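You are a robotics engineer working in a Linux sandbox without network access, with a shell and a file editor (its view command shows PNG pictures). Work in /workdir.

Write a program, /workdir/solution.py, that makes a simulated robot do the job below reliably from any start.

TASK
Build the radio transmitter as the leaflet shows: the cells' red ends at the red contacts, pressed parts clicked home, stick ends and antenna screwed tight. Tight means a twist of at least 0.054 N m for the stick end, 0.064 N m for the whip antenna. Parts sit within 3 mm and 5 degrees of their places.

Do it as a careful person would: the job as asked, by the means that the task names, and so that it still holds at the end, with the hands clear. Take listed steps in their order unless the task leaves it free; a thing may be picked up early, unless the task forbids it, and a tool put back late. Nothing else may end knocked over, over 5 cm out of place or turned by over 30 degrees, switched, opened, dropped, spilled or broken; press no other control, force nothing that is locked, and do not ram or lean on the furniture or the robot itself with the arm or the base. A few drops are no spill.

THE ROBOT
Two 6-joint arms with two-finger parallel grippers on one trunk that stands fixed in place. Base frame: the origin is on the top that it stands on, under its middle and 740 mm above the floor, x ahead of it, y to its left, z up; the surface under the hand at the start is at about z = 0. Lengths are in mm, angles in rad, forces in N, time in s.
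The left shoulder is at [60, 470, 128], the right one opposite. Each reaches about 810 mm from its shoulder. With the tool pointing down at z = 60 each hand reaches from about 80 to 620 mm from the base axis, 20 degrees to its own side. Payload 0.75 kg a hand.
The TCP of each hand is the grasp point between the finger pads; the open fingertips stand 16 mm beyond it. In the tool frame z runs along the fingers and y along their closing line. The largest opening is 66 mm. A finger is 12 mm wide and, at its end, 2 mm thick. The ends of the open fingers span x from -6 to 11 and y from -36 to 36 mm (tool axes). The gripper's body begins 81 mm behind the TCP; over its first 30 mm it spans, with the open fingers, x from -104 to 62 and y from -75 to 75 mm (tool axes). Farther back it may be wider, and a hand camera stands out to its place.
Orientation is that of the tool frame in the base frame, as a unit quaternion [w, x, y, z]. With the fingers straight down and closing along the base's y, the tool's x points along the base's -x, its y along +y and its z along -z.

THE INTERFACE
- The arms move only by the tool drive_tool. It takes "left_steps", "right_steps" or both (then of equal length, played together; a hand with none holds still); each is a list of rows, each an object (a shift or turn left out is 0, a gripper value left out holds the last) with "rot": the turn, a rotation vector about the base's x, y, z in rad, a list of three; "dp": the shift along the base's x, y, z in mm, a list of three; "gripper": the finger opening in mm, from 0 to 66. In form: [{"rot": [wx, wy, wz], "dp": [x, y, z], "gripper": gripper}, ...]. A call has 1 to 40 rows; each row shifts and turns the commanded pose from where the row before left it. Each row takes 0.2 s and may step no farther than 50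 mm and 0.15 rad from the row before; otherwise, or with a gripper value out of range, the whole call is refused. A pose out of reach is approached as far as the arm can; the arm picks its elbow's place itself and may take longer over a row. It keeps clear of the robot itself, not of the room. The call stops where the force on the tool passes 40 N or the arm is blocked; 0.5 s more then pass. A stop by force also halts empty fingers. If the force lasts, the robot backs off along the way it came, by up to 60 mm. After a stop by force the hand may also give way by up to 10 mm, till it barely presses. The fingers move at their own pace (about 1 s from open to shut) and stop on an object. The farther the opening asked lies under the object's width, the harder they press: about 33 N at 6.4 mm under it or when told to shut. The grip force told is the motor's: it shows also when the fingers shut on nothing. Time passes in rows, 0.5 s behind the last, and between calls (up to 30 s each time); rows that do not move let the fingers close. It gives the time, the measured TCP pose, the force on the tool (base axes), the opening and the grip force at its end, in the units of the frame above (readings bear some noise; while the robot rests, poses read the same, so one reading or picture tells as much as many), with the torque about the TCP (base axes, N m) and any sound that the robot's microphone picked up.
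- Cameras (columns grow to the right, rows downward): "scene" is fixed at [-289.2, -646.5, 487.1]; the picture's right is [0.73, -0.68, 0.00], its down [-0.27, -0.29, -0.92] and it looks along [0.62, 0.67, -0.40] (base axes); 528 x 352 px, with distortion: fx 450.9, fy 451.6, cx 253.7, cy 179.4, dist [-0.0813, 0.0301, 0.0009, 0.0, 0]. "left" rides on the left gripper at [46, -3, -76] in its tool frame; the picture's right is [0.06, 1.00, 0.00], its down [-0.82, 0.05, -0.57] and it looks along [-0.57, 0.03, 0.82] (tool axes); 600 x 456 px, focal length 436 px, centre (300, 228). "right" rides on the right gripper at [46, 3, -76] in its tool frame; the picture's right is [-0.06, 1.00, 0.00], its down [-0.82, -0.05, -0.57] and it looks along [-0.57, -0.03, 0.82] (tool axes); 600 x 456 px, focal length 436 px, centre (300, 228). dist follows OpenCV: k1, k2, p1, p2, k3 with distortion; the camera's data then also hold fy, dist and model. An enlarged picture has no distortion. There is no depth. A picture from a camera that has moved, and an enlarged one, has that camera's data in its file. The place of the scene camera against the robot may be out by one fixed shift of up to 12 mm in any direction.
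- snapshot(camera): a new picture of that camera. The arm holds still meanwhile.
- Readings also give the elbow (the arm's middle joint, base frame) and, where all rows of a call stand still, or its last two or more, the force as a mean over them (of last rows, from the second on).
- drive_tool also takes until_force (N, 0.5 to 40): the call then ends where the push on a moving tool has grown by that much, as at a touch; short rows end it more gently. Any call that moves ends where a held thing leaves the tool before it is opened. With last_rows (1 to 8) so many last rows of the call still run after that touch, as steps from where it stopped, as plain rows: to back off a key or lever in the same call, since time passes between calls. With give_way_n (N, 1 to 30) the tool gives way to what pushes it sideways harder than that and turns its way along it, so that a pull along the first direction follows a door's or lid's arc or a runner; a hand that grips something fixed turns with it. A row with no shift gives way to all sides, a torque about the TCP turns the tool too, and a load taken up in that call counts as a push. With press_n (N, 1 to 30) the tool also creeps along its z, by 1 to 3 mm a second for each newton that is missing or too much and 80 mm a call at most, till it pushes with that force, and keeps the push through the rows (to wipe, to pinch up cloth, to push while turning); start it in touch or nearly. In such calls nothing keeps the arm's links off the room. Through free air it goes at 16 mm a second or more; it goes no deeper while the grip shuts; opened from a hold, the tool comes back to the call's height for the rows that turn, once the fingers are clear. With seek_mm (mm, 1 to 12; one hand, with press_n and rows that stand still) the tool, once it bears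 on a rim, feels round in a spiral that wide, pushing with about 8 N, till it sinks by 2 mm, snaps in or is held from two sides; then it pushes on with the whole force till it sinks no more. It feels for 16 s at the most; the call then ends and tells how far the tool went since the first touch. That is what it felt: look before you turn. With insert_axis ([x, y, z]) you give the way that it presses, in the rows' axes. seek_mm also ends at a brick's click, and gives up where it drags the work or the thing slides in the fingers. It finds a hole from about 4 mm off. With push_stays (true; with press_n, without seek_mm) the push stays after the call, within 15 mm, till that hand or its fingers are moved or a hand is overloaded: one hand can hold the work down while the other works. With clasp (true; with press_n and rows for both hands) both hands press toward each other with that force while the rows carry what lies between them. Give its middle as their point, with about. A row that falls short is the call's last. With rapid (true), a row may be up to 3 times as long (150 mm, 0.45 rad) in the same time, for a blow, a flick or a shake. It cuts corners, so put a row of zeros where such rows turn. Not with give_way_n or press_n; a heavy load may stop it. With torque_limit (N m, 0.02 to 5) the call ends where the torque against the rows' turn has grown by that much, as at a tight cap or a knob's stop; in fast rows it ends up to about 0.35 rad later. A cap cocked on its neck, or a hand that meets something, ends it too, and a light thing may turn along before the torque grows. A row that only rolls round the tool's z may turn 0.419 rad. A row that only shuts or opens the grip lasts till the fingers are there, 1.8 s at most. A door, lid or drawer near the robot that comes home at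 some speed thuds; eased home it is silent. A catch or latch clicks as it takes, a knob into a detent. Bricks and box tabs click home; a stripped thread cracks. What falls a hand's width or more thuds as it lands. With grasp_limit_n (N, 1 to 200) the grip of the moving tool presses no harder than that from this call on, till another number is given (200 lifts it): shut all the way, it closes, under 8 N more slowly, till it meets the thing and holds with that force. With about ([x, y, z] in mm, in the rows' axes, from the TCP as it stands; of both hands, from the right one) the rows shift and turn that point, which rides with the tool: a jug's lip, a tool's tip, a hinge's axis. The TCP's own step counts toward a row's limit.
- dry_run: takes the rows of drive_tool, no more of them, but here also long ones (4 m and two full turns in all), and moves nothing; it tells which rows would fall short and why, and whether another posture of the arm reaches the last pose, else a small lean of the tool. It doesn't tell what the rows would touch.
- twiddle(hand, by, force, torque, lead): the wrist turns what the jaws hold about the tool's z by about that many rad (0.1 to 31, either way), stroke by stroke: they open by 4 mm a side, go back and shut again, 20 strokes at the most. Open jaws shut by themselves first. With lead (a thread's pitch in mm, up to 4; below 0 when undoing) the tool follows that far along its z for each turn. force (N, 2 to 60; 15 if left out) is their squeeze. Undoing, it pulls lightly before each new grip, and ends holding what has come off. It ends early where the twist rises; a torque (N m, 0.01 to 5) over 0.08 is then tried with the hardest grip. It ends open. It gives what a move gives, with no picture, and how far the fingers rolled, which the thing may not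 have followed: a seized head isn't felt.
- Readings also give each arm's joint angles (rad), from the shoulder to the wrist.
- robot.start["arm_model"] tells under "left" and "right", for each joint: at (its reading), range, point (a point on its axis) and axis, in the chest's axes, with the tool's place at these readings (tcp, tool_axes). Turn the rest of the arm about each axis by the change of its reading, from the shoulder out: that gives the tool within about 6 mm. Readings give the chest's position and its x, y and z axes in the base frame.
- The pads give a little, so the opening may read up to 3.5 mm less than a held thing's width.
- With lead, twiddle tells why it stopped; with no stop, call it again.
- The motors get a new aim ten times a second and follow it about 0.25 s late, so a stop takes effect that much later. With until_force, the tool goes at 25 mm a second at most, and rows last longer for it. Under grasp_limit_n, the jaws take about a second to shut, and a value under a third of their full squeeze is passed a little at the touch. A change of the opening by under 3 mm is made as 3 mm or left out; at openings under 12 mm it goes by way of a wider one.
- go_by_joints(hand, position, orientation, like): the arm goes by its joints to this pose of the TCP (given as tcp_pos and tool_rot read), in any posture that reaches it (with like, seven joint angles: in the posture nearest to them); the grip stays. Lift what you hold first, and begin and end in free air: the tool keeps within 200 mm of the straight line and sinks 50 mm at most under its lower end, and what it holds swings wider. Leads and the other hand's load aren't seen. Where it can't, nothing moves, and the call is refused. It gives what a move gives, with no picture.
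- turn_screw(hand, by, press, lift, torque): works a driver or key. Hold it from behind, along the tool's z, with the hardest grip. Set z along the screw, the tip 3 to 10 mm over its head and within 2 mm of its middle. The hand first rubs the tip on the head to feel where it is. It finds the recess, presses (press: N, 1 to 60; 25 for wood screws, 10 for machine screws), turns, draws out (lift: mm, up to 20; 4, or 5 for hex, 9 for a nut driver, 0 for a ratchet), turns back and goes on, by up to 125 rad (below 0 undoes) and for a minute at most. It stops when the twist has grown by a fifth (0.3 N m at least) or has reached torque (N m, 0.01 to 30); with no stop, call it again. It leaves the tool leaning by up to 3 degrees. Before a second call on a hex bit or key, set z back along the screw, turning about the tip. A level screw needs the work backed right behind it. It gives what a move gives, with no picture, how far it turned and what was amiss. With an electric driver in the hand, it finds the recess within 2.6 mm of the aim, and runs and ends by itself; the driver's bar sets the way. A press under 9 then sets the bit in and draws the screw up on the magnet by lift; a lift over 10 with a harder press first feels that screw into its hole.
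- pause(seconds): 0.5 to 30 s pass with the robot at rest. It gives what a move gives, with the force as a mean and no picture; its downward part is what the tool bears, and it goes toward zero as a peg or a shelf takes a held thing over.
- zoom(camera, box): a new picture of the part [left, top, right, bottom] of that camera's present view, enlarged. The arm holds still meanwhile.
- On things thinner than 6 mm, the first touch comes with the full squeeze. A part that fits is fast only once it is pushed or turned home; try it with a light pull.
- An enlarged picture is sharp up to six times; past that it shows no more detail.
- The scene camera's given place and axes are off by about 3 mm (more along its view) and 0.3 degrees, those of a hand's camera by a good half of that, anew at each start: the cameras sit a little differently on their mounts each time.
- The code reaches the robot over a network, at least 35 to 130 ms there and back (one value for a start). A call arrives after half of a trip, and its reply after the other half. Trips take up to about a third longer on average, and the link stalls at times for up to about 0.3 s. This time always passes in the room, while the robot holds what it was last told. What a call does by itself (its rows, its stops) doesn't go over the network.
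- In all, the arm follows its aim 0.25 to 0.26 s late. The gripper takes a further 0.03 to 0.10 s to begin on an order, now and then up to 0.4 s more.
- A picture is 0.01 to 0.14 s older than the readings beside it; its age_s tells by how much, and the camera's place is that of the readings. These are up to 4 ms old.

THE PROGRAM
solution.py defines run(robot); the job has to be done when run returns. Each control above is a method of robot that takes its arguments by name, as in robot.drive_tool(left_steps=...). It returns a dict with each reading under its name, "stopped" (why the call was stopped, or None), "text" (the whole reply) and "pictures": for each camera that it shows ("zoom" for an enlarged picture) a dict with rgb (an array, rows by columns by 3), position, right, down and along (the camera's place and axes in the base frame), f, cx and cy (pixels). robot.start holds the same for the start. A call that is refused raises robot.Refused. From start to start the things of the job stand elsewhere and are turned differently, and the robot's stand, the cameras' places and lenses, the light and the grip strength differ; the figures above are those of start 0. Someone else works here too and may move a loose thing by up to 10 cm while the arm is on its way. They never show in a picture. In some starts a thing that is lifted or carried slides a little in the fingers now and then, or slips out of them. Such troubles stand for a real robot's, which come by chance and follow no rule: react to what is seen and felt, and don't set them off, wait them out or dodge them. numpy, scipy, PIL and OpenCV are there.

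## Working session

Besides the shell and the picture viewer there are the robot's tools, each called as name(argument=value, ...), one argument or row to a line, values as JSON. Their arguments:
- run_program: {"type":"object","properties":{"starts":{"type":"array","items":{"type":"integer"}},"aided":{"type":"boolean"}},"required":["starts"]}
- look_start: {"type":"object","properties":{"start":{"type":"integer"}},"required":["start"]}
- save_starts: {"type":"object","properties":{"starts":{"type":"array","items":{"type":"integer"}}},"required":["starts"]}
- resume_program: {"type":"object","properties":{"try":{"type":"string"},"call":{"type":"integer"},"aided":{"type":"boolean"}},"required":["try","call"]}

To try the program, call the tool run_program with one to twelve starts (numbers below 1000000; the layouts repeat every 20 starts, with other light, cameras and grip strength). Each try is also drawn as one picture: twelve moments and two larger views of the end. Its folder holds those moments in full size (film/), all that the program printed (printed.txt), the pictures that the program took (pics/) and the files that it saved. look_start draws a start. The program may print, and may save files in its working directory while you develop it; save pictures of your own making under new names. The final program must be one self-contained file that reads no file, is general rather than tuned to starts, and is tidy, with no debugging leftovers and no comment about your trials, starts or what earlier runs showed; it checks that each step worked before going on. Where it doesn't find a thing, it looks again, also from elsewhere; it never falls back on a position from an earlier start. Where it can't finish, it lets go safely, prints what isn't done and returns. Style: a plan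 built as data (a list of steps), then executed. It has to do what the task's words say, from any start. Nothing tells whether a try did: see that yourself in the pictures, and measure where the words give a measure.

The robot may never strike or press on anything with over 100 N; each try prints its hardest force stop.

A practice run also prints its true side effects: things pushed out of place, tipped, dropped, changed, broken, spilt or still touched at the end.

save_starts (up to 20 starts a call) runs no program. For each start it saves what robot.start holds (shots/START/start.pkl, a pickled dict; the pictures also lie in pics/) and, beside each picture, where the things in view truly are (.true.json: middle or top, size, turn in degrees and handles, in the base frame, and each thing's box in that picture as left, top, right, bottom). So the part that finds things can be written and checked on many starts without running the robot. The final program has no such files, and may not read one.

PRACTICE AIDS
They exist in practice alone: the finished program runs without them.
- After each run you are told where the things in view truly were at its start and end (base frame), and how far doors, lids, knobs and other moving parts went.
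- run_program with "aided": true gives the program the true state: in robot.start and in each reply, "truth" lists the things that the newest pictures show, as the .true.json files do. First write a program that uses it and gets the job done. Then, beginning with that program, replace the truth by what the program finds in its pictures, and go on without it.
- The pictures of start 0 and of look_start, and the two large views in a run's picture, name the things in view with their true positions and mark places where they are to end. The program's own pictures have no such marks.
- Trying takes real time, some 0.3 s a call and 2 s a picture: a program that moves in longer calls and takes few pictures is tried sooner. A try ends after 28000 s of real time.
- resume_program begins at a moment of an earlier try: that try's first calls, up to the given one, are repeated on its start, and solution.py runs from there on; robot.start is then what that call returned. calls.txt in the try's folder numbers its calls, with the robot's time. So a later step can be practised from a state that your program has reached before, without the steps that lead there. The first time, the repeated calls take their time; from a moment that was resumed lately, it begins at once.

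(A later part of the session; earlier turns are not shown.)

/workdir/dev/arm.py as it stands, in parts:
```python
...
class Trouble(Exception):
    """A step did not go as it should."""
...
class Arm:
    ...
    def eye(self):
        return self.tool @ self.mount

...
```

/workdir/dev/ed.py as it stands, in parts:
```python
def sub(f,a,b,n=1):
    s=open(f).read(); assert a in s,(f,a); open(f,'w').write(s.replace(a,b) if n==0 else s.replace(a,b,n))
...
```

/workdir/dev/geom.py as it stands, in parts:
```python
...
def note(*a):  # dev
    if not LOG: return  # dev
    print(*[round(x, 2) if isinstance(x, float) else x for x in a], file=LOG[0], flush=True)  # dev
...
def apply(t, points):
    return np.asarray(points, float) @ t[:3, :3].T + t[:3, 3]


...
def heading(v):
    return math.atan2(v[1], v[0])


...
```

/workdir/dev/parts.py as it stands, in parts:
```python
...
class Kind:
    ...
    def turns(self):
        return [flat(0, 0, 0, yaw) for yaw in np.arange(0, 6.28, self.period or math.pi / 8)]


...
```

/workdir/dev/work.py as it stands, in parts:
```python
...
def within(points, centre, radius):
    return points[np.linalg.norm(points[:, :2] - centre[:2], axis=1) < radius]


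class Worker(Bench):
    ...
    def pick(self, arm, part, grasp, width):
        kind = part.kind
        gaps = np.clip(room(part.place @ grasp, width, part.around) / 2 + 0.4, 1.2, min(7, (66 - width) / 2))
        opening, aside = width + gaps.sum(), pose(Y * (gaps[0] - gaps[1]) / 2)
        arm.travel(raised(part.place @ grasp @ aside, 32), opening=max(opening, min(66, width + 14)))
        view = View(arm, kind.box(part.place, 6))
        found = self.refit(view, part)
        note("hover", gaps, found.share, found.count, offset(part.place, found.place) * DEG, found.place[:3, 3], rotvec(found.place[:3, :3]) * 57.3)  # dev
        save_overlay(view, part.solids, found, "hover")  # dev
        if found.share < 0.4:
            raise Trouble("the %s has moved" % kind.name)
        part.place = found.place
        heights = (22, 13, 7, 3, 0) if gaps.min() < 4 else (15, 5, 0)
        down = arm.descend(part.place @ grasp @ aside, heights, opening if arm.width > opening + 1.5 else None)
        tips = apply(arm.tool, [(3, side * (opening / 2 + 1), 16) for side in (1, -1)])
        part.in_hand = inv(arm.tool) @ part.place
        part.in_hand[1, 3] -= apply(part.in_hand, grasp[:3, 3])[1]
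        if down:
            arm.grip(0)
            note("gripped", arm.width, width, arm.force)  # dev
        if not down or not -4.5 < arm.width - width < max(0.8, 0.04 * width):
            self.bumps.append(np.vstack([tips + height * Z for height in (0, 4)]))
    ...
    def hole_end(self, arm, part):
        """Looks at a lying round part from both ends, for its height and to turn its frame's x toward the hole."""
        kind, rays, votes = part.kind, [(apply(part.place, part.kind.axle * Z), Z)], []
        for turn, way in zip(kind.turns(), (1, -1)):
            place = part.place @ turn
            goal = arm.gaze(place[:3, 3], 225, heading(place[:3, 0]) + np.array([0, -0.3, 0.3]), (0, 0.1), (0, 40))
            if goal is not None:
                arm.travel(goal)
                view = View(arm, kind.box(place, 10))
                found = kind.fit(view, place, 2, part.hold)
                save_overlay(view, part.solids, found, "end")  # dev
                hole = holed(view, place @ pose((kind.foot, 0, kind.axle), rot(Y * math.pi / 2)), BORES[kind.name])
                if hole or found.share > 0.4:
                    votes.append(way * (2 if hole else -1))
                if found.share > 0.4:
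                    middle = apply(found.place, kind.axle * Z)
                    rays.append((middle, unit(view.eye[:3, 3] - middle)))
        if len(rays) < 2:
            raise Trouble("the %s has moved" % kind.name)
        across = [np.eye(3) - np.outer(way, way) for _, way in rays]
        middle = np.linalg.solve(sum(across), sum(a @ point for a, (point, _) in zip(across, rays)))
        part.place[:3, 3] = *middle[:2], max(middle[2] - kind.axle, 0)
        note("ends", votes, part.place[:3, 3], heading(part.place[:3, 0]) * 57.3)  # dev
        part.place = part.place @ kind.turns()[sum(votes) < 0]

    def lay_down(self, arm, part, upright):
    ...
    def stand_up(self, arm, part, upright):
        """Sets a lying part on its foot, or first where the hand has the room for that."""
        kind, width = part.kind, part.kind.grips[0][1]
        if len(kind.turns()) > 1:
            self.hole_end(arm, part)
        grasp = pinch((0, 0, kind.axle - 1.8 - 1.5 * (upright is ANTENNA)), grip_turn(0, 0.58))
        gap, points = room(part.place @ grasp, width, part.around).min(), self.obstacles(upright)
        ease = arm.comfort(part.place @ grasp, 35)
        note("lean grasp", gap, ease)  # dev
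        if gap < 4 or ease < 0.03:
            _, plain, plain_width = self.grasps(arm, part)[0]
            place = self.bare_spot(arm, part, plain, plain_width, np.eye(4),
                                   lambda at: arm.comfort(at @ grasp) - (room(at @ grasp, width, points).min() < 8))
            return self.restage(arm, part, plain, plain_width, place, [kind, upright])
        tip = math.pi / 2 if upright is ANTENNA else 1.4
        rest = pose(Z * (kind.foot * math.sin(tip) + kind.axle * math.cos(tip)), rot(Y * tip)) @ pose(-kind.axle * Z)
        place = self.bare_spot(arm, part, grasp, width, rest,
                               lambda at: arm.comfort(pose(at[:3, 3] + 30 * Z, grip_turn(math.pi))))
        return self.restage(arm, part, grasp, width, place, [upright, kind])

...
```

View /workdir/pics/a.png

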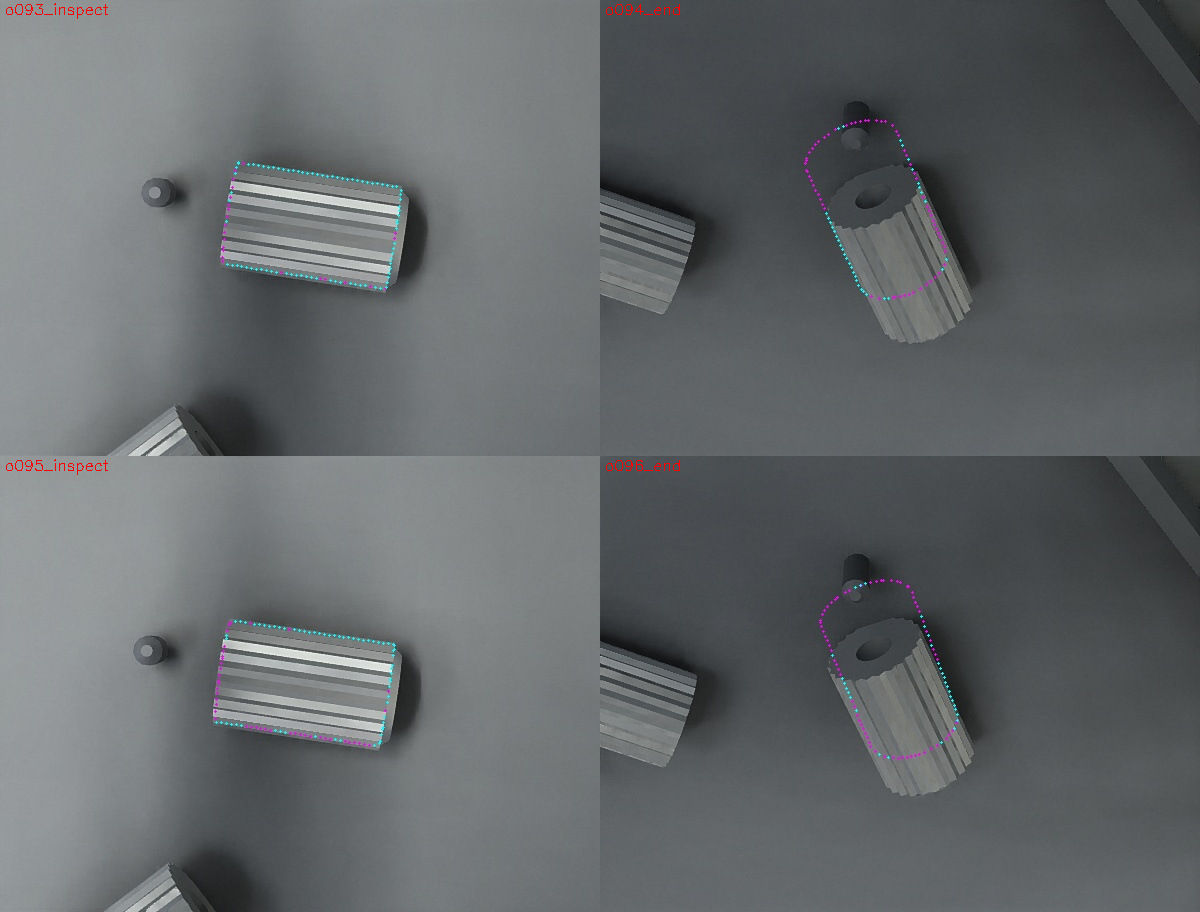

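```bash
cd /workdir/dev; for f in ../runs/0[56]*/log.txt; do n=$(grep -c "has moved" $f); [ $n -gt 0 ] && echo "$f $n: $(grep -B4 'has moved' $f | grep -E 'hover|holed|TROUBLE' | cut -c1-90 | head -6 | tr '\n' '|')"; done
```

```text
../runs/050_start73/log.txt 1: hover [7. 7.] 0.0 0 [ 0.  0.  0.  0. -0. -0.] [212.06 215.7    5.09] [-0.    0.03 88.16]|TROUBLE radio module the radio module has moved|
../runs/050_start75/log.txt 1:    holed -0.0|hover [7.  1.2] 0.0 0 [0. 0. 0. 0. 0. 0.] [ 424.17 -293.07    5.2 ] [ 0.09 -0.07 -2.63]|TROUBLE first trim knob the trim knob has moved|
../runs/050_start85/log.txt 1: hover [4.71 7.  ] 0.0 100 [ 2.28 -1.15  0.    0.    0.   92.74] [ 253.76 -265.32    5.11] |TROUBLE first stick end the stick end has moved|
../runs/052_start99/log.txt 1: hover [7. 7.] 0.17 39 [-0.39 -2.11  0.09 -3.24  0.56  0.17] [256.46 190.03   4.05] [-1.07 |TROUBLE radio module the radio module has moved|
../runs/055_start109/log.txt 1: hover [7. 7.] 0.0 0 [ 0.  0.  0.  0.  0. -0.] [ 387.21 -239.81    6.7 ] [ 0.08  0.09 12.63|TROUBLE blue gimbal the blue gimbal has moved |
../runs/056_start105/log.txt 1: hover [7. 7.] 0.38 103 [ 0.05  0.52 -1.31  0.44  0.34 -0.25] [191.13 -47.26  11.17] [ -0.9|TROUBLE blue gimbal the blue gimbal has moved |
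../runs/058_start116/log.txt 1: hover [7.  1.2] 0.0 0 [-0.  0.  0.  0. -0.  0.] [ 224.45 -167.85   -0.49] [ 0.   -0.   87.|TROUBLE second cell the cell has moved |
../runs/058_start122/log.txt 1: hover [5.52 6.41] 0.32 100 [-0.37 -6.11  0.    0.    0.   -1.73] [ 234.95 -199.03    0.  ]|TROUBLE second stick end the stick end has moved |
../runs/058_start123/log.txt 1: hover [7. 7.] 0.0 0 [-0.  0. -0. -0. -0. -0.] [ 288.21 -324.06    6.08] [ 0.04  0.06 11.79|TROUBLE blue gimbal the blue gimbal has moved |
../runs/059_start115/log.txt 1:    holed -0.03|   holed 0.84|TROUBLE second stick end the stick end has moved |
../runs/061_start125/log.txt 1: hover [4. 4.] 0.0 0 [ 0. -0.  0. -0. -0.  0.] [186.76 291.49   4.86] [ 0.02 -0.01 62.36]|TROUBLE screen the screen has moved |
../runs/061_start126/log.txt 1: hover [7. 7.] 0.0 0 [ 0. -0. -0.  0. -0.  0.] [ 193.48 -191.97    6.21] [  -0.03   -0.   -|TROUBLE first cell the cell has moved |
../runs/061_start130/log.txt 3: hover [7. 7.] 0.37 90 [-2.29  3.49 -2.96 -1.16  1.87  0.33] [224.73  25.11  47.75] [-25.31|TROUBLE screen the screen has moved |hover [7. 7.] 0.34 102 [-0.95  0.46 -5.33  2.69 -4.62 -0.28] [285.39  24.42  33.16] [ 2.69|TROUBLE screen the screen has moved |hover [7. 7.] 0.17 50 [ 0.9  -1.45 -2.89 -0.93  3.09 -1.08] [150.23 144.04  -0.88] [ 1.85 |TROUBLE screen the screen has moved |
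../runs/065_start147/log.txt 1:    holed 0.0|hover [1.2 7. ] 0.24 56 [-0.74 -0.48 -3.09  0.24 -0.28  0.61] [ 387.04 -326.65   -0.08] [-|TROUBLE second trim knob the trim knob has moved |
../runs/065_start148/log.txt 1: hover [7.   4.72] 0.0 0 [ 0.  0. -0.  0.  0. -0.] [221.77 199.49   4.68] [-0.   -0.01 54.3|TROUBLE radio module the radio module has moved |
../runs/067_start155/log.txt 1: hover [7. 7.] 0.04 16 [ 0.3  -0.22 -0.11  0.02  0.04 -0.01] [ 385.92 -180.      4.72] [ 0.|TROUBLE red gimbal the red gimbal has moved |
../runs/067_start157/log.txt 1:    holed 0.03|hover [1.2 1.2] 0.0 0 [ 0.  0. -0. -0. -0.  0.] [ 409.06 -294.79    5.59] [-0.34  0.26  1.|TROUBLE second trim knob the trim knob has moved |
../runs/067_start159/log.txt 6:    holed 0.44|TROUBLE first stick end the stick end has moved |   holed 0.48|TROUBLE first stick end the stick end has moved |   holed 0.46|TROUBLE first stick end the stick end has moved |
../runs/067_start160/log.txt 1:    holed 0.0|hover [1.2  1.62] 0.01 3 [ 0.08 -0.01 -0.    0.    0.01 -0.01] [ 439.96 -350.78    5.16] [|TROUBLE first trim knob the trim knob has moved |
../runs/067_start162/log.txt 1: hover [7. 7.] 0.01 5 [-0.26 -0.04  0.05  0.   -0.03  0.  ] [ 347.69 -279.45    6.49] [ 0.0|TROUBLE blue gimbal the blue gimbal has moved |
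```

```bash
cd /workdir/dev; cat ../runs/0[56]*/log.txt | grep TROUBLE | sed 's/TROUBLE //' | sed -E 's/^(first|second) //' | sort | uniq -c | sort -rn | head -60
```

```text
     10 radio module the radio module slipped out of the fingers 
     10 radio module the radio module is not to be seen 
      8 stick end the stick end has moved 
      8 screen the screen slipped out of the fingers 
      8 blue gimbal the blue gimbal is not to be seen 
      7 blue gimbal the blue gimbal slipped out of the fingers 
      6 whip antenna the whip antenna slipped out of the fingers 
      6 trim knob the trim knob slipped out of the fingers 
      6 face plate the case is not where it was
      6 cell the cell slipped out of the fingers 
      5 stick end the stick end slipped out of the fingers 
      4 screen the screen has moved 
      4 face plate the face plate slipped out of the fingers 
      4 cell the case is not to be seen 
      4 blue gimbal the blue gimbal has moved 
      3 trim knob the trim knob has moved 
      3 stick end the fingers don't get hold of the stick end 
      3 screen the fingers don't get hold of the screen 
      3 cell the cell has slid too far in the fingers 
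      3 cell the cell has slid too far in the fingers
      2 trim knob the fingers don't get hold of the trim knob 
      2 red gimbal the red gimbal slipped out of the fingers 
      2 red gimbal the red gimbal doesn't enter its seat 
      2 radio module the radio module has moved
      2 cell the cell slipped out of the fingers
      2 cell the cell has moved 
      2 cell the cell doesn't click home 
      2 blue gimbal the fingers don't get hold of the blue gimbal 
      1 trim knob the trim knob has moved
      1 trim knob the trim knob doesn't enter its seat 
      1 stick end the stick end has moved
      1 set the case within reach the case slipped out of the fingers 
      1 screen the screen slipped out of the fingers
      1 red gimbal the red gimbal has moved 
      1 red gimbal the case is not where it was
      1 radio module the radio module has moved 
      1 face plate the face plate slipped out of the fingers
      1 cell the fingers don't get hold of the cell 
      1 cell the cell doesn't click home
      1 cell the case is not where it was 
```

```bash
cd /workdir/dev; mkdir -p old6; cp geom.py kin.py fit.py shapes.py arm.py find.py parts.py bench.py work.py job.py old6/; cat ed.py; python3 - <<'EOF'
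from ed import sub
sub("work.py", '''        kind, rays, votes = part.kind, [(apply(part.place, part.kind.axle * Z), Z)], []
''', '''        kind, rays, votes = part.kind, [(apply(part.place, part.kind.axle * Z), Z)], 0
''')
sub("work.py", '''                if hole or found.share > 0.4:
                    votes.append(way * (2 if hole else -1))
''', '''                votes += way * (2 if hole else -1)
''')
sub("work.py", '''        if len(rays) < 2:
            raise Trouble("the %s has moved" % kind.name)
        across = [np.eye(3) - np.outer(way, way) for _, way in rays]
        middle = np.linalg.solve(sum(across), sum(a @ point for a, (point, _) in zip(across, rays)))
        part.place[:3, 3] = *middle[:2], max(middle[2] - kind.axle, 0)
        note("ends", votes, part.place[:3, 3], heading(part.place[:3, 0]) * 57.3)  # dev
        part.place = part.place @ kind.turns()[sum(votes) < 0]
''', '''        if len(rays) > 1:
            across = [np.eye(3) - np.outer(way, way) for _, way in rays]
            middle = np.linalg.solve(sum(across), sum(a @ point for a, (point, _) in zip(across, rays)))
            part.place[:3, 3] = *middle[:2], max(middle[2] - kind.axle, 0)
        note("ends", votes, len(rays), part.place[:3, 3], heading(part.place[:3, 0]) * 57.3)  # dev
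        part.place = part.place @ kind.turns()[votes < 0]
''')
sub("work.py", '''        if found.share < 0.4:
            raise Trouble("the %s has moved" % kind.name)
        part.place = found.place
''', '''        if found.share < 0.4:
            self.vain = np.vstack([self.vain, part.place[:3, 3]])
            raise Trouble("the %s has moved" % kind.name)
        part.place = found.place
''')
sub("work.py", '''        if gap < 4 or ease < 0.03:
''', '''        if gap < 4 or ease < 0.03 or len(within(self.vain, part.place[:3, 3], 4)):
''')
sub("work.py", '''        """Sets a lying part on its foot, or first where the hand has the room for that."""
''', '''        """Sets a lying part on its foot, or first where the hand has the room and the view for that."""
''')
EOF
cat b.sh; ./b.sh /workdir/runs/067_start159/state_12.pkl
```

```text
def sub(f,a,b,n=1):
    s=open(f).read(); assert a in s,(f,a); open(f,'w').write(s.replace(a,b) if n==0 else s.replace(a,b,n))
def cut(f,a,b,new):
    s=open(f).read(); i=s.index(a); j=s.index(b,i) if b else len(s); open(f,'w').write(s[:i]+new+s[j:])
#!/bin/bash
# b.sh [state.pkl] [hack]
cd /workdir/dev; printf "RESUME = '%s'  # dev\nHACK = '%s'  # dev\n" "$1" "$2" > resume.py; ./mk.sh geom.py kin.py fit.py shapes.py arm.py find.py parts.py bench.py devtools.py work.py resume.py job.py; cd ..; python3 -c "import solution"
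```

resume_program(
  try="067_start159",
  call=566,
)

```text
start 159: the program ran to its end; ended at 1179 s after 380 calls; force stops 0; side effects: none; picture: runs/068_start159/film.png
truly, at the start (base frame, mm): transmitter case middle [375.0, -8.0, 22.0], turned 164.0 degrees; red gimbal middle [415.0, -196.0, 28.0], turned -85.0 degrees; blue gimbal middle [422.0, -275.0, 28.0], turned -85.0 degrees; face plate middle [373.0, 226.0, 19.0], turned -99.0 degrees; screen middle [267.0, 288.0, 12.0], turned -99.0 degrees; radio module middle [254.0, 194.0, 14.0], turned -99.0 degrees; stick end middle [362.0, -194.0, 11.0], turned -101.0 degrees; trim knob middle [336.0, -302.0, 13.0], turned -35.0 degrees; round cell middle [240.0, -194.0, 18.0], turned 130.0 degrees; stick end middle [341.0, -225.0, 11.0], turned -55.0 degrees; trim knob middle [467.0, -352.0, 13.0], turned 163.0 degrees; round cell middle [272.0, -424.0, 9.0], turned -175.0 degrees; whip antenna middle [427.0, -341.0, 40.0], turned -85.0 degrees; face plate tray middle [337.0, 231.0, 7.0], turned -99.0 degrees; transmitter leaflet middle [606.0, -78.0, 133.0], turned -89.0 degrees; gimbal tray middle [351.0, -267.0, 8.0], turned -85.0 degrees
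truly, at the end (base frame, mm): transmitter case middle [253.0, -22.0, 22.0], turned -179.0 degrees; red gimbal middle [304.0, -40.0, 28.0], turned -179.0 degrees; blue gimbal middle [204.0, -43.0, 28.0], turned 90.0 degrees; face plate middle [253.0, -22.0, 36.0], turned -179.0 degrees; screen middle [252.0, 14.0, 39.0], turned 2.0 degrees; stick end middle [304.0, -40.0, 52.0], turned -44.0 degrees; trim knob middle [181.0, -78.0, 43.0], turned 32.0 degrees; stick end middle [204.0, -43.0, 52.0], turned -69.0 degrees; trim knob middle [329.0, -74.0, 43.0], turned 161.0 degrees; whip antenna middle [255.0, -76.0, 71.0], turned -11.0 degrees; gimbal tray middle [349.0, -269.0, 8.0], turned -86.0 degrees; face plate tray middle [337.0, 231.0, 7.0], turned -99.0 degrees
the transmitter is built
```

```bash
cd /workdir/dev; python3 final.py /tmp/final.py && cp /tmp/final.py /workdir/solution.py && cp /tmp/final.py old3/final_069.py; awk 'length>120' /workdir/solution.py | wc -l; grep -cE "HACK|RESUME|# dev|note\(" /workdir/solution.py; wc -l /workdir/solution.py; grep -E "ends|TROUBLE" ../runs/068_start159/log.txt
```

```text
unused local spots score
undefined set()
2053 lines
0
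0
2053 /workdir/solution.py
ends 2 1 [ 363.25 -193.43    3.  ] 168.84
ends 3 3 [ 383.46 -432.51    0.  ] 44.67
ends 3 3 [ 342.27 -225.03    5.58] 34.61
ends -3 3 [ 384.32 -431.03    0.55] 134.12
```

run_program(
  starts=[165,166,167,168,169,170,171,172,173,174],
)

```text
start 165: the program ran to its end; ended at 1002 s after 857 calls; force stops 0; side effects: none; picture: runs/069_start165/film.png
truly, at the start (base frame, mm): transmitter case middle [286.0, 13.0, 22.0], turned 88.0 degrees; red gimbal middle [240.0, -171.0, 28.0], turned 101.0 degrees; face plate middle [355.0, 318.0, 19.0], turned 95.0 degrees; screen middle [191.0, 285.0, 12.0], turned -118.0 degrees; radio module middle [268.0, 182.0, 14.0], turned 3.0 degrees; stick end middle [252.0, -268.0, 12.0], turned 120.0 degrees; trim knob middle [383.0, -209.0, 13.0], turned 41.0 degrees; round cell middle [170.0, -202.0, 9.0], turned -180.0 degrees; trim knob middle [168.0, -336.0, 8.0], turned 150.0 degrees; round cell middle [170.0, -281.0, 9.0], turned -164.0 degrees; whip antenna middle [399.0, -174.0, 40.0], turned 0.0 degrees; transmitter leaflet middle [562.0, 16.0, 133.0], turned -87.0 degrees; gimbal tray middle [319.0, -244.0, 8.0], turned 0.0 degrees; face plate tray middle [280.0, 256.0, 7.0], turned -84.0 degrees
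truly, at the end (base frame, mm): transmitter case middle [243.0, -36.0, 22.0], turned 179.0 degrees; red gimbal middle [293.0, -57.0, 28.0], turned 88.0 degrees; blue gimbal middle [192.0, -56.0, 28.0], turned 179.0 degrees; face plate middle [243.0, -36.0, 36.0], turned 179.0 degrees; screen middle [243.0, 0.0, 39.0], turned -1.0 degrees; stick end middle [293.0, -57.0, 52.0], turned -116.0 degrees; trim knob middle [316.0, -91.0, 43.0], turned 123.0 degrees; stick end middle [192.0, -56.0, 52.0], turned -27.0 degrees; trim knob middle [168.0, -89.0, 43.0], turned 88.0 degrees; whip antenna middle [242.0, -90.0, 71.0], turned 112.0 degrees; face plate tray middle [279.0, 259.0, 7.0], turned -85.0 degrees; gimbal tray middle [317.0, -246.0, 8.0], turned 0.0 degrees
the transmitter is built

start 166: the program ran to its end; ended at 1229 s after 990 calls; force stops 0; side effects: none; picture: runs/069_start166/film.png
truly, at the start (base frame, mm): transmitter case middle [342.0, 9.0, 22.0], turned -104.0 degrees; red gimbal middle [362.0, -174.0, 28.0], turned -88.0 degrees; blue gimbal middle [315.0, -329.0, 28.0], turned -89.0 degrees; face plate middle [357.0, 364.0, 20.0], turned -96.0 degrees; screen middle [240.0, 323.0, 12.0], turned -90.0 degrees; radio module middle [282.0, 197.0, 14.0], turned -23.0 degrees; stick end middle [319.0, -163.0, 11.0], turned -95.0 degrees; trim knob middle [162.0, -359.0, 8.0], turned -98.0 degrees; round cell middle [191.0, -191.0, 18.0], turned -169.0 degrees; stick end middle [335.0, -254.0, 11.0], turned 151.0 degrees; trim knob middle [394.0, -372.0, 8.0], turned -38.0 degrees; round cell middle [238.0, -332.0, 14.0], turned 30.0 degrees; whip antenna middle [366.0, -319.0, 40.0], turned -89.0 degrees;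 gimbal tray middle [294.0, -241.0, 8.0], turned -88.0 degrees; transmitter leaflet middle [566.0, 62.0, 133.0], turned -88.0 degrees; face plate tray middle [318.0, 277.0, 7.0], turned -90.0 degrees
truly, at the end (base frame, mm): transmitter case middle [253.0, -23.0, 22.0], turned -179.0 degrees; red gimbal middle [303.0, -42.0, 28.0], turned 90.0 degrees; blue gimbal middle [203.0, -44.0, 28.0], turned 0.0 degrees; face plate middle [253.0, -23.0, 36.0], turned -178.0 degrees; screen middle [252.0, 13.0, 39.0], turned 2.0 degrees; stick end middle [303.0, -42.0, 52.0], turned 136.0 degrees; trim knob middle [180.0, -79.0, 43.0], turned -116.0 degrees; stick end middle [203.0, -44.0, 52.0], turned 156.0 degrees; trim knob middle [328.0, -75.0, 43.0], turned 9.0 degrees; whip antenna middle [254.0, -77.0, 71.0], turned -177.0 degrees; face plate tray middle [318.0, 277.0, 7.0], turned -90.0 degrees; gimbal tray middle [291.0, -244.0, 8.0], turned -90.0 degrees
second cell: the cell has slid too far in the fingers
the transmitter is built

start 167: the program ran to its end; ended at 1117 s after 915 calls; force stops 0; side effects: none; picture: runs/069_start167/film.png
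truly, at the start (base frame, mm): transmitter case middle [298.0, 8.0, 22.0], turned 177.0 degrees; red gimbal middle [392.0, -164.0, 28.0], turned 91.0 degrees; blue gimbal middle [411.0, -242.0, 28.0], turned -178.0 degrees; face plate middle [308.0, 299.0, 19.0], turned -76.0 degrees; screen middle [187.0, 316.0, 12.0], turned -76.0 degrees; radio module middle [211.0, 224.0, 14.0], turned -76.0 degrees; stick end middle [290.0, -112.0, 6.0], turned 102.0 degrees; trim knob middle [418.0, -290.0, 13.0], turned 84.0 degrees; round cell middle [168.0, -146.0, 9.0], turned 60.0 degrees; stick end middle [348.0, -160.0, 11.0], turned 3.0 degrees; trim knob middle [384.0, -373.0, 8.0], turned -125.0 degrees; round cell middle [225.0, -312.0, 14.0], turned -81.0 degrees; whip antenna middle [390.0, -325.0, 40.0], turned -90.0 degrees; gimbal tray middle [320.0, -245.0, 8.0], turned -90.0 degrees; transmitter leaflet middle [561.0, 2.0, 133.0], turned -91.0 degrees; face plate tray middle [273.0, 291.0, 7.0], turned -76.0 degrees
truly, at the end (base frame, mm): transmitter case middle [250.0, -13.0, 22.0], turned 179.0 degrees; red gimbal middle [300.0, -34.0, 28.0], turned 90.0 degrees; blue gimbal middle [200.0, -33.0, 28.0], turned -2.0 degrees; face plate middle [250.0, -13.0, 36.0], turned 179.0 degrees; screen middle [251.0, 23.0, 39.0], turned -1.0 degrees; stick end middle [200.0, -33.0, 52.0], turned 66.0 degrees; trim knob middle [175.0, -67.0, 43.0], turned -94.0 degrees; stick end middle [300.0, -34.0, 52.0], turned -46.0 degrees; trim knob middle [323.0, -68.0, 43.0], turned -102.0 degrees; whip antenna middle [249.0, -67.0, 71.0], turned -13.0 degrees; face plate tray middle [273.0, 291.0, 7.0], turned -76.0 degrees; gimbal tray middle [318.0, -245.0, 8.0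], turned -91.0 degrees
second cell: the cell has moved
blue gimbal: the blue gimbal has slid too far in the fingers
the transmitter is built

start 168: the program ran to its end; ended at 1065 s after 894 calls; force stops 0; side effects: none; picture: runs/069_start168/film.png
truly, at the start (base frame, mm): transmitter case middle [265.0, 18.0, 22.0], turned -73.0 degrees; red gimbal middle [370.0, -179.0, 28.0], turned -90.0 degrees; blue gimbal middle [377.0, -250.0, 28.0], turned -139.0 degrees; face plate middle [352.0, 331.0, 20.0], turned 161.0 degrees; screen middle [198.0, 319.0, 12.0], turned -115.0 degrees; radio module middle [217.0, 202.0, 14.0], turned 55.0 degrees; stick end middle [228.0, -118.0, 6.0], turned 97.0 degrees; trim knob middle [203.0, -157.0, 13.0], turned 13.0 degrees; round cell middle [227.0, -193.0, 19.0], turned -90.0 degrees; stick end middle [258.0, -231.0, 12.0], turned -120.0 degrees; trim knob middle [270.0, -187.0, 13.0], turned 10.0 degrees; round cell middle [108.0, -267.0, 9.0], turned 90.0 degrees; whip antenna middle [370.0, -325.0, 40.0], turned -90.0 degrees; face plate tray middle [285.0, 278.0, 7.0], turned -98.0 degrees; gimbal tray middle [300.0, -245.0, 8.0], turned -90.0 degrees; transmitter leaflet middle [549.0, -79.0, 133.0], turned -90.0 degrees
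truly, at the end (base frame, mm): transmitter case middle [275.0, -21.0, 22.0], turned 171.0 degrees; red gimbal middle [321.0, -48.0, 28.0], turned -10.0 degrees; blue gimbal middle [223.0, -33.0, 28.0], turned 81.0 degrees; face plate middle [275.0, -21.0, 36.0], turned 171.0 degrees; screen middle [281.0, 15.0, 39.0], turned -9.0 degrees; stick end middle [223.0, -33.0, 52.0], turned 125.0 degrees; trim knob middle [194.0, -62.0, 43.0], turned 5.0 degrees; stick end middle [321.0, -48.0, 52.0], turned 146.0 degrees; trim knob middle [340.0, -86.0, 43.0], turned -22.0 degrees; whip antenna middle [267.0, -74.0, 71.0], turned 171.0 degrees; face plate tray middle [285.0, 278.0, 7.0], turned -98.0 degrees; gimbal tray middle [297.0, -246.0, 8.0], turned -91.0 degrees
second cell: the cell has slid too far in the fingers
the transmitter is built

start 169: the program ran to its end; ended at 432 s after 350 calls; force stops 0; side effects: none; picture: runs/069_start169/film.png
truly, at the start (base frame, mm): transmitter case middle [307.0, -17.0, 22.0], turned -5.0 degrees; red gimbal middle [371.0, -166.0, 28.0], turned -78.0 degrees; blue gimbal middle [388.0, -244.0, 28.0], turned -78.0 degrees; face plate middle [310.0, 242.0, 19.0], turned -110.0 degrees; screen middle [208.0, 302.0, 12.0], turned -107.0 degrees; radio module middle [184.0, 240.0, 14.0], turned -1.0 degrees; stick end middle [307.0, -118.0, 6.0], turned -79.0 degrees; trim knob middle [228.0, -209.0, 13.0], turned 95.0 degrees; round cell middle [171.0, -213.0, 9.0], turned -70.0 degrees; stick end middle [324.0, -235.0, 12.0], turned -132.0 degrees; trim knob middle [315.0, -185.0, 13.0], turned 142.0 degrees; round cell middle [174.0, -346.0, 9.0], turned 120.0 degrees; whip antenna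 middle [403.0, -309.0, 40.0], turned -78.0 degrees; transmitter leaflet middle [575.0, 10.0, 133.0], turned -89.0 degrees; face plate tray middle [270.0, 237.0, 7.0], turned -107.0 degrees; gimbal tray middle [317.0, -246.0, 8.0], turned -78.0 degrees
truly, at the end (base frame, mm): transmitter case middle [285.0, -19.0, 22.0], turned 170.0 degrees; red gimbal middle [371.0, -166.0, 28.0], turned -78.0 degrees; blue gimbal middle [388.0, -244.0, 28.0], turned -78.0 degrees; face plate middle [310.0, 242.0, 19.0], turned -110.0 degrees; screen middle [208.0, 302.0, 12.0], turned -107.0 degrees; radio module middle [184.0, 240.0, 14.0], turned -1.0 degrees; stick end middle [307.0, -118.0, 6.0], turned -79.0 degrees; trim knob middle [228.0, -209.0, 13.0], turned 95.0 degrees; round cell middle [333.0, 11.0, 20.0], turned 170.0 degrees; stick end middle [324.0, -235.0, 12.0], turned -132.0 degrees; trim knob middle [315.0, -185.0, 13.0], turned 142.0 degrees; round cell middle [185.0, -394.0, 9.0], turned -69.0 degrees; whip antenna middle [403.0, -309.0, 40.0], turned -78.0 degrees; face plate tray middle [270.0, 237.0, 7.0], turned -107.0 degrees; gimbal tray middle [317.0, -246.0, 8.0], turned -78.0 degrees
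second cell: the cell slipped out of the fingers
second cell: the fingers don't get hold of the cell
second cell: the fingers don't get hold of the cell
second cell: the fingers don't get hold of the cell
second cell: the fingers don't get hold of the cell
second cell: the fingers don't get hold of the cell
not done: second cell, radio module, red gimbal, blue gimbal, face plate, screen, first trim knob, second trim knob, first stick end, second stick end, whip antenna

start 170: the program ran to its end; ended at 991 s after 851 calls; force stops 0; side effects: none; picture: runs/069_start170/film.png
truly, at the start (base frame, mm): transmitter case middle [246.0, 11.0, 22.0], turned -85.0 degrees; red gimbal middle [333.0, -194.0, 28.0], turned 165.0 degrees; blue gimbal middle [320.0, -259.0, 28.0], turned -90.0 degrees; face plate middle [285.0, 254.0, 19.0], turned -96.0 degrees; screen middle [176.0, 310.0, 12.0], turned -96.0 degrees; radio module middle [174.0, 182.0, 14.0], turned -60.0 degrees; stick end middle [250.0, -167.0, 16.0], turned -90.0 degrees; trim knob middle [313.0, -373.0, 8.0], turned 116.0 degrees; round cell middle [219.0, -115.0, 9.0], turned -1.0 degrees; stick end middle [250.0, -215.0, 16.0], turned -90.0 degrees; trim knob middle [350.0, -316.0, 13.0], turned -5.0 degrees; round cell middle [155.0, -263.0, 14.0], turned -93.0 degrees; whip antenna middle [320.0, -325.0, 40.0], turned -90.0 degrees; transmitter leaflet middle [502.0, 4.0, 133.0], turned -89.0 degrees; gimbal tray middle [250.0, -245.0, 8.0], turned -90.0 degrees; face plate tray middle [249.0, 258.0, 7.0], turned -96.0 degrees
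truly, at the end (base frame, mm): transmitter case middle [224.0, -11.0, 22.0], turned -179.0 degrees; red gimbal middle [273.0, -31.0, 28.0], turned 1.0 degrees; blue gimbal middle [174.0, -32.0, 28.0], turned 0.0 degrees; face plate middle [224.0, -11.0, 36.0], turned -180.0 degrees; screen middle [223.0, 25.0, 39.0], turned 0.0 degrees; stick end middle [174.0, -32.0, 52.0], turned -24.0 degrees; trim knob middle [298.0, -64.0, 43.0], turned -178.0 degrees; stick end middle [273.0, -31.0, 52.0], turned -46.0 degrees; trim knob middle [150.0, -66.0, 43.0], turned -31.0 degrees; whip antenna middle [224.0, -65.0, 71.0], turned -106.0 degrees; face plate tray middle [249.0, 258.0, 7.0], turned -96.0 degrees; gimbal tray middle [244.0, -253.0, 8.0], turned -90.0 degrees
the transmitter is built

start 171: the program ran to its end; ended at 1068 s after 820 calls; force stops 0; side effects: none; picture: runs/069_start171/film.png
truly, at the start (base frame, mm): transmitter case middle [273.0, 84.0, 22.0], turned 29.0 degrees; red gimbal middle [411.0, -154.0, 28.0], turned -91.0 degrees; blue gimbal middle [409.0, -234.0, 28.0], turned -91.0 degrees; face plate middle [387.0, 331.0, 19.0], turned -100.0 degrees; screen middle [279.0, 363.0, 12.0], turned -154.0 degrees; radio module middle [276.0, 278.0, 14.0], turned -89.0 degrees; stick end middle [342.0, -140.0, 16.0], turned -91.0 degrees; trim knob middle [294.0, -172.0, 13.0], turned -118.0 degrees; round cell middle [241.0, -120.0, 18.0], turned -7.0 degrees; stick end middle [348.0, -218.0, 11.0], turned 11.0 degrees; trim knob middle [333.0, -180.0, 13.0], turned 6.0 degrees; round cell middle [299.0, -212.0, 15.0], turned 159.0 degrees; whip antenna middle [408.0, -300.0, 40.0], turned -91.0 degrees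; gimbal tray middle [340.0, -218.0, 8.0], turned -91.0 degrees; transmitter leaflet middle [619.0, 40.0, 133.0], turned -88.0 degrees; face plate tray middle [352.0, 337.0, 7.0], turned -100.0 degrees
truly, at the end (base frame, mm): transmitter case middle [246.0, -19.0, 22.0], turned 179.0 degrees; red gimbal middle [296.0, -40.0, 28.0], turned 178.0 degrees; blue gimbal middle [196.0, -38.0, 28.0], turned 88.0 degrees; face plate middle [246.0, -19.0, 36.0], turned 178.0 degrees; screen middle [248.0, 17.0, 39.0], turned 178.0 degrees; stick end middle [196.0, -38.0, 52.0], turned -27.0 degrees; trim knob middle [319.0, -75.0, 43.0], turned -140.0 degrees; stick end middle [296.0, -40.0, 52.0], turned -4.0 degrees; trim knob middle [171.0, -72.0, 43.0], turned -136.0 degrees; whip antenna middle [245.0, -73.0, 71.0], turned 16.0 degrees; face plate tray middle [352.0, 337.0, 7.0], turned -100.0 degrees; gimbal tray middle [335.0, -223.0, 8.0], turned -92.0 degrees
the transmitter is built

start 172: the program ran to its end; ended at 1139 s after 960 calls; force stops 0; side effects: none; picture: runs/069_start172/film.png
truly, at the start (base frame, mm): transmitter case middle [385.0, 53.0, 22.0], turned -112.0 degrees; red gimbal middle [427.0, -151.0, 28.0], turned -93.0 degrees; blue gimbal middle [430.0, -212.0, 28.0], turned -89.0 degrees; face plate middle [410.0, 312.0, 19.0], turned -88.0 degrees; screen middle [294.0, 353.0, 12.0], turned -88.0 degrees; radio module middle [300.0, 258.0, 14.0], turned -88.0 degrees; stick end middle [358.0, -122.0, 16.0], turned -89.0 degrees; trim knob middle [400.0, -260.0, 13.0], turned 106.0 degrees; round cell middle [256.0, -99.0, 18.0], turned -28.0 degrees; stick end middle [359.0, -170.0, 16.0], turned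 -89.0 degrees; trim knob middle [269.0, -269.0, 13.0], turned 123.0 degrees; round cell middle [291.0, -190.0, 17.0], turned -76.0 degrees; whip antenna middle [431.0, -278.0, 40.0], turned -89.0 degrees; gimbal tray middle [359.0, -200.0, 8.0], turned -89.0 degrees; face plate tray middle [374.0, 311.0, 7.0], turned -88.0 degrees; transmitter leaflet middle [624.0, 90.0, 133.0], turned -90.0 degrees
truly, at the end (base frame, mm): transmitter case middle [243.0, -6.0, 22.0], turned 179.0 degrees; red gimbal middle [292.0, -27.0, 28.0], turned -92.0 degrees; blue gimbal middle [192.0, -26.0, 28.0], turned 89.0 degrees; face plate middle [243.0, -6.0, 36.0], turned 179.0 degrees; screen middle [243.0, 30.0, 39.0], turned -1.0 degrees; stick end middle [192.0, -26.0, 52.0], turned 44.0 degrees; trim knob middle [316.0, -62.0, 43.0], turned 110.0 degrees; stick end middle [292.0, -27.0, 52.0], turned 108.0 degrees; trim knob middle [168.0, -59.0, 43.0], turned 136.0 degrees; whip antenna middle [242.0, -60.0, 71.0], turned -176.0 degrees; face plate tray middle [374.0, 311.0, 7.0], turned -88.0 degrees; gimbal tray middle [352.0, -209.0, 8.0], turned -87.0 degrees
the transmitter is built

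start 173: the program ran to its end; ended at 1203 s after 1007 calls; force stops 0; side effects: none; picture: runs/069_start173/film.png
truly, at the start (base frame, mm): transmitter case middle [348.0, 36.0, 22.0], turned 0.0 degrees; red gimbal middle [380.0, -206.0, 28.0], turned -105.0 degrees; blue gimbal middle [336.0, -282.0, 28.0], turned -79.0 degrees; face plate middle [338.0, 321.0, 20.0], turned 75.0 degrees; screen middle [196.0, 327.0, 12.0], turned 98.0 degrees; radio module middle [213.0, 219.0, 14.0], turned -92.0 degrees; stick end middle [354.0, -116.0, 6.0], turned -64.0 degrees; trim knob middle [431.0, -286.0, 8.0], turned -99.0 degrees; round cell middle [161.0, -144.0, 9.0], turned 133.0 degrees; stick end middle [273.0, -214.0, 11.0], turned 135.0 degrees; trim knob middle [339.0, -170.0, 13.0], turned 102.0 degrees; round cell middle [212.0, -283.0, 19.0], turned -105.0 degrees; whip antenna middle [343.0, -347.0, 40.0], turned -105.0 degrees; gimbal tray middle [296.0, -252.0, 8.0], turned -105.0 degrees; transmitter leaflet middle [560.0, 21.0, 133.0], turned -89.0 degrees; face plate tray middle [291.0, 266.0, 7.0], turned -92.0 degrees
truly, at the end (base frame, mm): transmitter case middle [248.0, -35.0, 22.0], turned -170.0 degrees; red gimbal middle [301.0, -46.0, 28.0], turned 10.0 degrees; blue gimbal middle [203.0, -64.0, 28.0], turned 9.0 degrees; face plate middle [248.0, -35.0, 36.0], turned -169.0 degrees; screen middle [242.0, 0.0, 39.0], turned -169.0 degrees; stick end middle [203.0, -64.0, 52.0], turned -171.0 degrees; trim knob middle [331.0, -75.0, 43.0], turned -179.0 degrees; stick end middle [301.0, -46.0, 52.0], turned 123.0 degrees; trim knob middle [185.0, -102.0, 43.0], turned -178.0 degrees; whip antenna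 middle [258.0, -88.0, 71.0], turned -115.0 degrees; face plate tray middle [289.0, 266.0, 7.0], turned -92.0 degrees; gimbal tray middle [292.0, -253.0, 8.0], turned -106.0 degrees
first trim knob: the trim knob doesn't enter its seat
the transmitter is built

start 174: the program ran to its end; ended at 1082 s after 909 calls; force stops 0; side effects: none; picture: runs/069_start174/film.png
truly, at the start (base frame, mm): transmitter case middle [368.0, 73.0, 22.0], turned -165.0 degrees; red gimbal middle [452.0, -161.0, 28.0], turned -90.0 degrees; blue gimbal middle [348.0, -258.0, 28.0], turned -14.0 degrees; face plate middle [370.0, 321.0, 19.0], turned -101.0 degrees; screen middle [260.0, 421.0, 12.0], turned 56.0 degrees; radio module middle [238.0, 331.0, 14.0], turned -12.0 degrees; stick end middle [351.0, -130.0, 12.0], turned 84.0 degrees; trim knob middle [483.0, -266.0, 13.0], turned -79.0 degrees; round cell middle [220.0, -176.0, 9.0], turned 175.0 degrees; stick end middle [369.0, -199.0, 12.0], turned -111.0 degrees; trim knob middle [242.0, -320.0, 8.0], turned -140.0 degrees; round cell middle [222.0, -265.0, 9.0], turned -3.0 degrees; whip antenna middle [452.0, -307.0, 40.0], turned -90.0 degrees; gimbal tray middle [382.0, -227.0, 8.0], turned -90.0 degrees; transmitter leaflet middle [626.0, 19.0, 133.0], turned -90.0 degrees; face plate tray middle [334.0, 328.0, 7.0], turned -101.0 degrees
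truly, at the end (base frame, mm): transmitter case middle [236.0, -11.0, 22.0], turned 179.0 degrees; red gimbal middle [285.0, -33.0, 28.0], turned 178.0 degrees; blue gimbal middle [186.0, -30.0, 28.0], turned 179.0 degrees; face plate middle [236.0, -11.0, 36.0], turned 178.0 degrees; screen middle [237.0, 25.0, 39.0], turned -2.0 degrees; stick end middle [285.0, -33.0, 52.0], turned -161.0 degrees; trim knob middle [161.0, -64.0, 43.0], turned 80.0 degrees; stick end middle [186.0, -30.0, 52.0], turned 112.0 degrees; trim knob middle [309.0, -67.0, 43.0], turned -160.0 degrees; whip antenna middle [235.0, -65.0, 71.0], turned -41.0 degrees; face plate tray middle [333.0, 328.0, 7.0], turned -101.0 degrees; gimbal tray middle [378.0, -227.0, 8.0], turned -91.0 degrees
set the case within reach: the case has moved
the transmitter is built
```

```bash
cd /workdir/runs/069_start169; ls . film; tail -n +150 calls.txt | cut -c1-200 | head -150
```

```text
.:
calls.txt
film
film.png
pics
printed.txt
solution.py

film:
00_0s.png
01_24s.png
02_51s.png
03_67s.png
04_94s.png
05_120s.png
06_155s.png
07_197s.png
08_244s.png
09_285s.png
10_357s.png
11_432s.png
150 196.7 s drive_tool
151 196.8 s zoom
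152 199.8 s drive_tool
153 200.9 s drive_tool
154 201.0 s zoom
155 202.0 s drive_tool
156 202.8 s drive_tool
157 203.6 s drive_tool
158 204.3 s drive_tool
159 205.1 s drive_tool
160 206.2 s drive_tool
161 207.6 s drive_tool
162 209.0 s drive_tool
163 211.4 s drive_tool
164 212.7 s drive_tool
165 213.5 s drive_tool
166 214.3 s drive_tool
167 216.3 s drive_tool
168 218.1 s drive_tool
169 219.4 s drive_tool
170 221.2 s drive_tool
171 221.3 s zoom
172 224.9 s drive_tool
173 226.1 s drive_tool
174 226.2 s zoom
175 227.2 s drive_tool
176 227.9 s drive_tool
177 228.7 s drive_tool
178 229.8 s drive_tool
179 231.2 s drive_tool
180 232.6 s drive_tool
181 235.4 s drive_tool
182 236.4 s drive_tool
183 236.5 s zoom
184 236.6 s snapshot
185 237.6 s drive_tool
186 238.4 s drive_tool
187 239.1 s drive_tool
188 239.9 s drive_tool
189 240.0 s zoom
190 240.1 s snapshot
191 240.9 s drive_tool
192 241.7 s drive_tool
193 242.4 s drive_tool
194 243.2 s drive_tool
195 243.9 s drive_tool
196 244.7 s drive_tool
197 245.5 s drive_tool
198 246.4 s drive_tool
199 247.4 s drive_tool
200 248.4 s drive_tool
201 249.3 s drive_tool
202 250.3 s drive_tool
203 251.2 s drive_tool
204 252.2 s drive_tool
205 253.2 s drive_tool
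206 254.2 s drive_tool
207 255.1 s drive_tool
208 256.1 s drive_tool
209 257.0 s drive_tool
210 258.6 s drive_tool
211 258.6 s snapshot
212 258.8 s zoom
213 262.7 s drive_tool
214 265.5 s drive_tool
215 265.5 s zoom
216 268.0 s drive_tool
217 269.1 s drive_tool
218 269.2 s zoom
219 270.0 s drive_tool
220 270.8 s drive_tool
221 271.6 s drive_tool
222 272.9 s drive_tool
223 274.3 s drive_tool
224 276.1 s drive_tool
225 277.1 s drive_tool
226 279.6 s drive_tool
227 279.7 s snapshot
228 281.8 s drive_tool
229 281.9 s snapshot
230 283.5 s drive_tool
231 283.6 s snapshot
232 285.1 s drive_tool
233 285.2 s snapshot
234 287.0 s drive_tool
235 287.0 s snapshot
236 288.8 s drive_tool
237 288.9 s snapshot
238 290.5 s drive_tool
239 290.5 s snapshot
240 297.5 s drive_tool
241 297.5 s zoom
242 300.0 s drive_tool
243 301.0 s drive_tool
244 301.0 s zoom
245 301.8 s drive_tool
246 302.6 s drive_tool
247 303.4 s drive_tool
248 304.9 s drive_tool
249 306.1 s drive_tool
250 309.3 s drive_tool
251 309.3 s snapshot
252 311.7 s drive_tool
253 311.7 s snapshot
254 313.7 s drive_tool
255 313.8 s snapshot
256 315.4 s drive_tool
257 315.4 s snapshot
258 317.2 s drive_tool
259 317.3 s snapshot
260 319.1 s drive_tool
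261 319.1 s snapshot
262 320.7 s drive_tool
263 320.8 s snapshot
264 327.4 s drive_tool
265 327.4 s zoom
266 330.1 s drive_tool
267 331.1 s drive_tool
268 331.2 s zoom
269 332.0 s drive_tool
270 332.7 s drive_tool
271 333.5 s drive_tool
272 335.1 s drive_tool
273 336.2 s drive_tool
274 339.0 s drive_tool
275 339.0 s snapshot
276 341.2 s drive_tool
277 341.2 s snapshot
278 342.8 s drive_tool
279 342.9 s snapshot
280 344.6 s drive_tool
281 344.6 s snapshot
282 346.4 s drive_tool
283 346.4 s snapshot
284 348.3 s drive_tool
285 348.4 s snapshot
286 350.0 s drive_tool
287 350.1 s snapshot
288 356.8 s drive_tool
289 356.9 s zoom
290 360.4 s drive_tool
291 361.3 s drive_tool
292 361.4 s zoom
293 362.2 s drive_tool
294 362.9 s drive_tool
295 363.7 s drive_tool
296 365.3 s drive_tool
297 366.4 s drive_tool
298 369.0 s drive_tool
299 369.1 s snapshot
```

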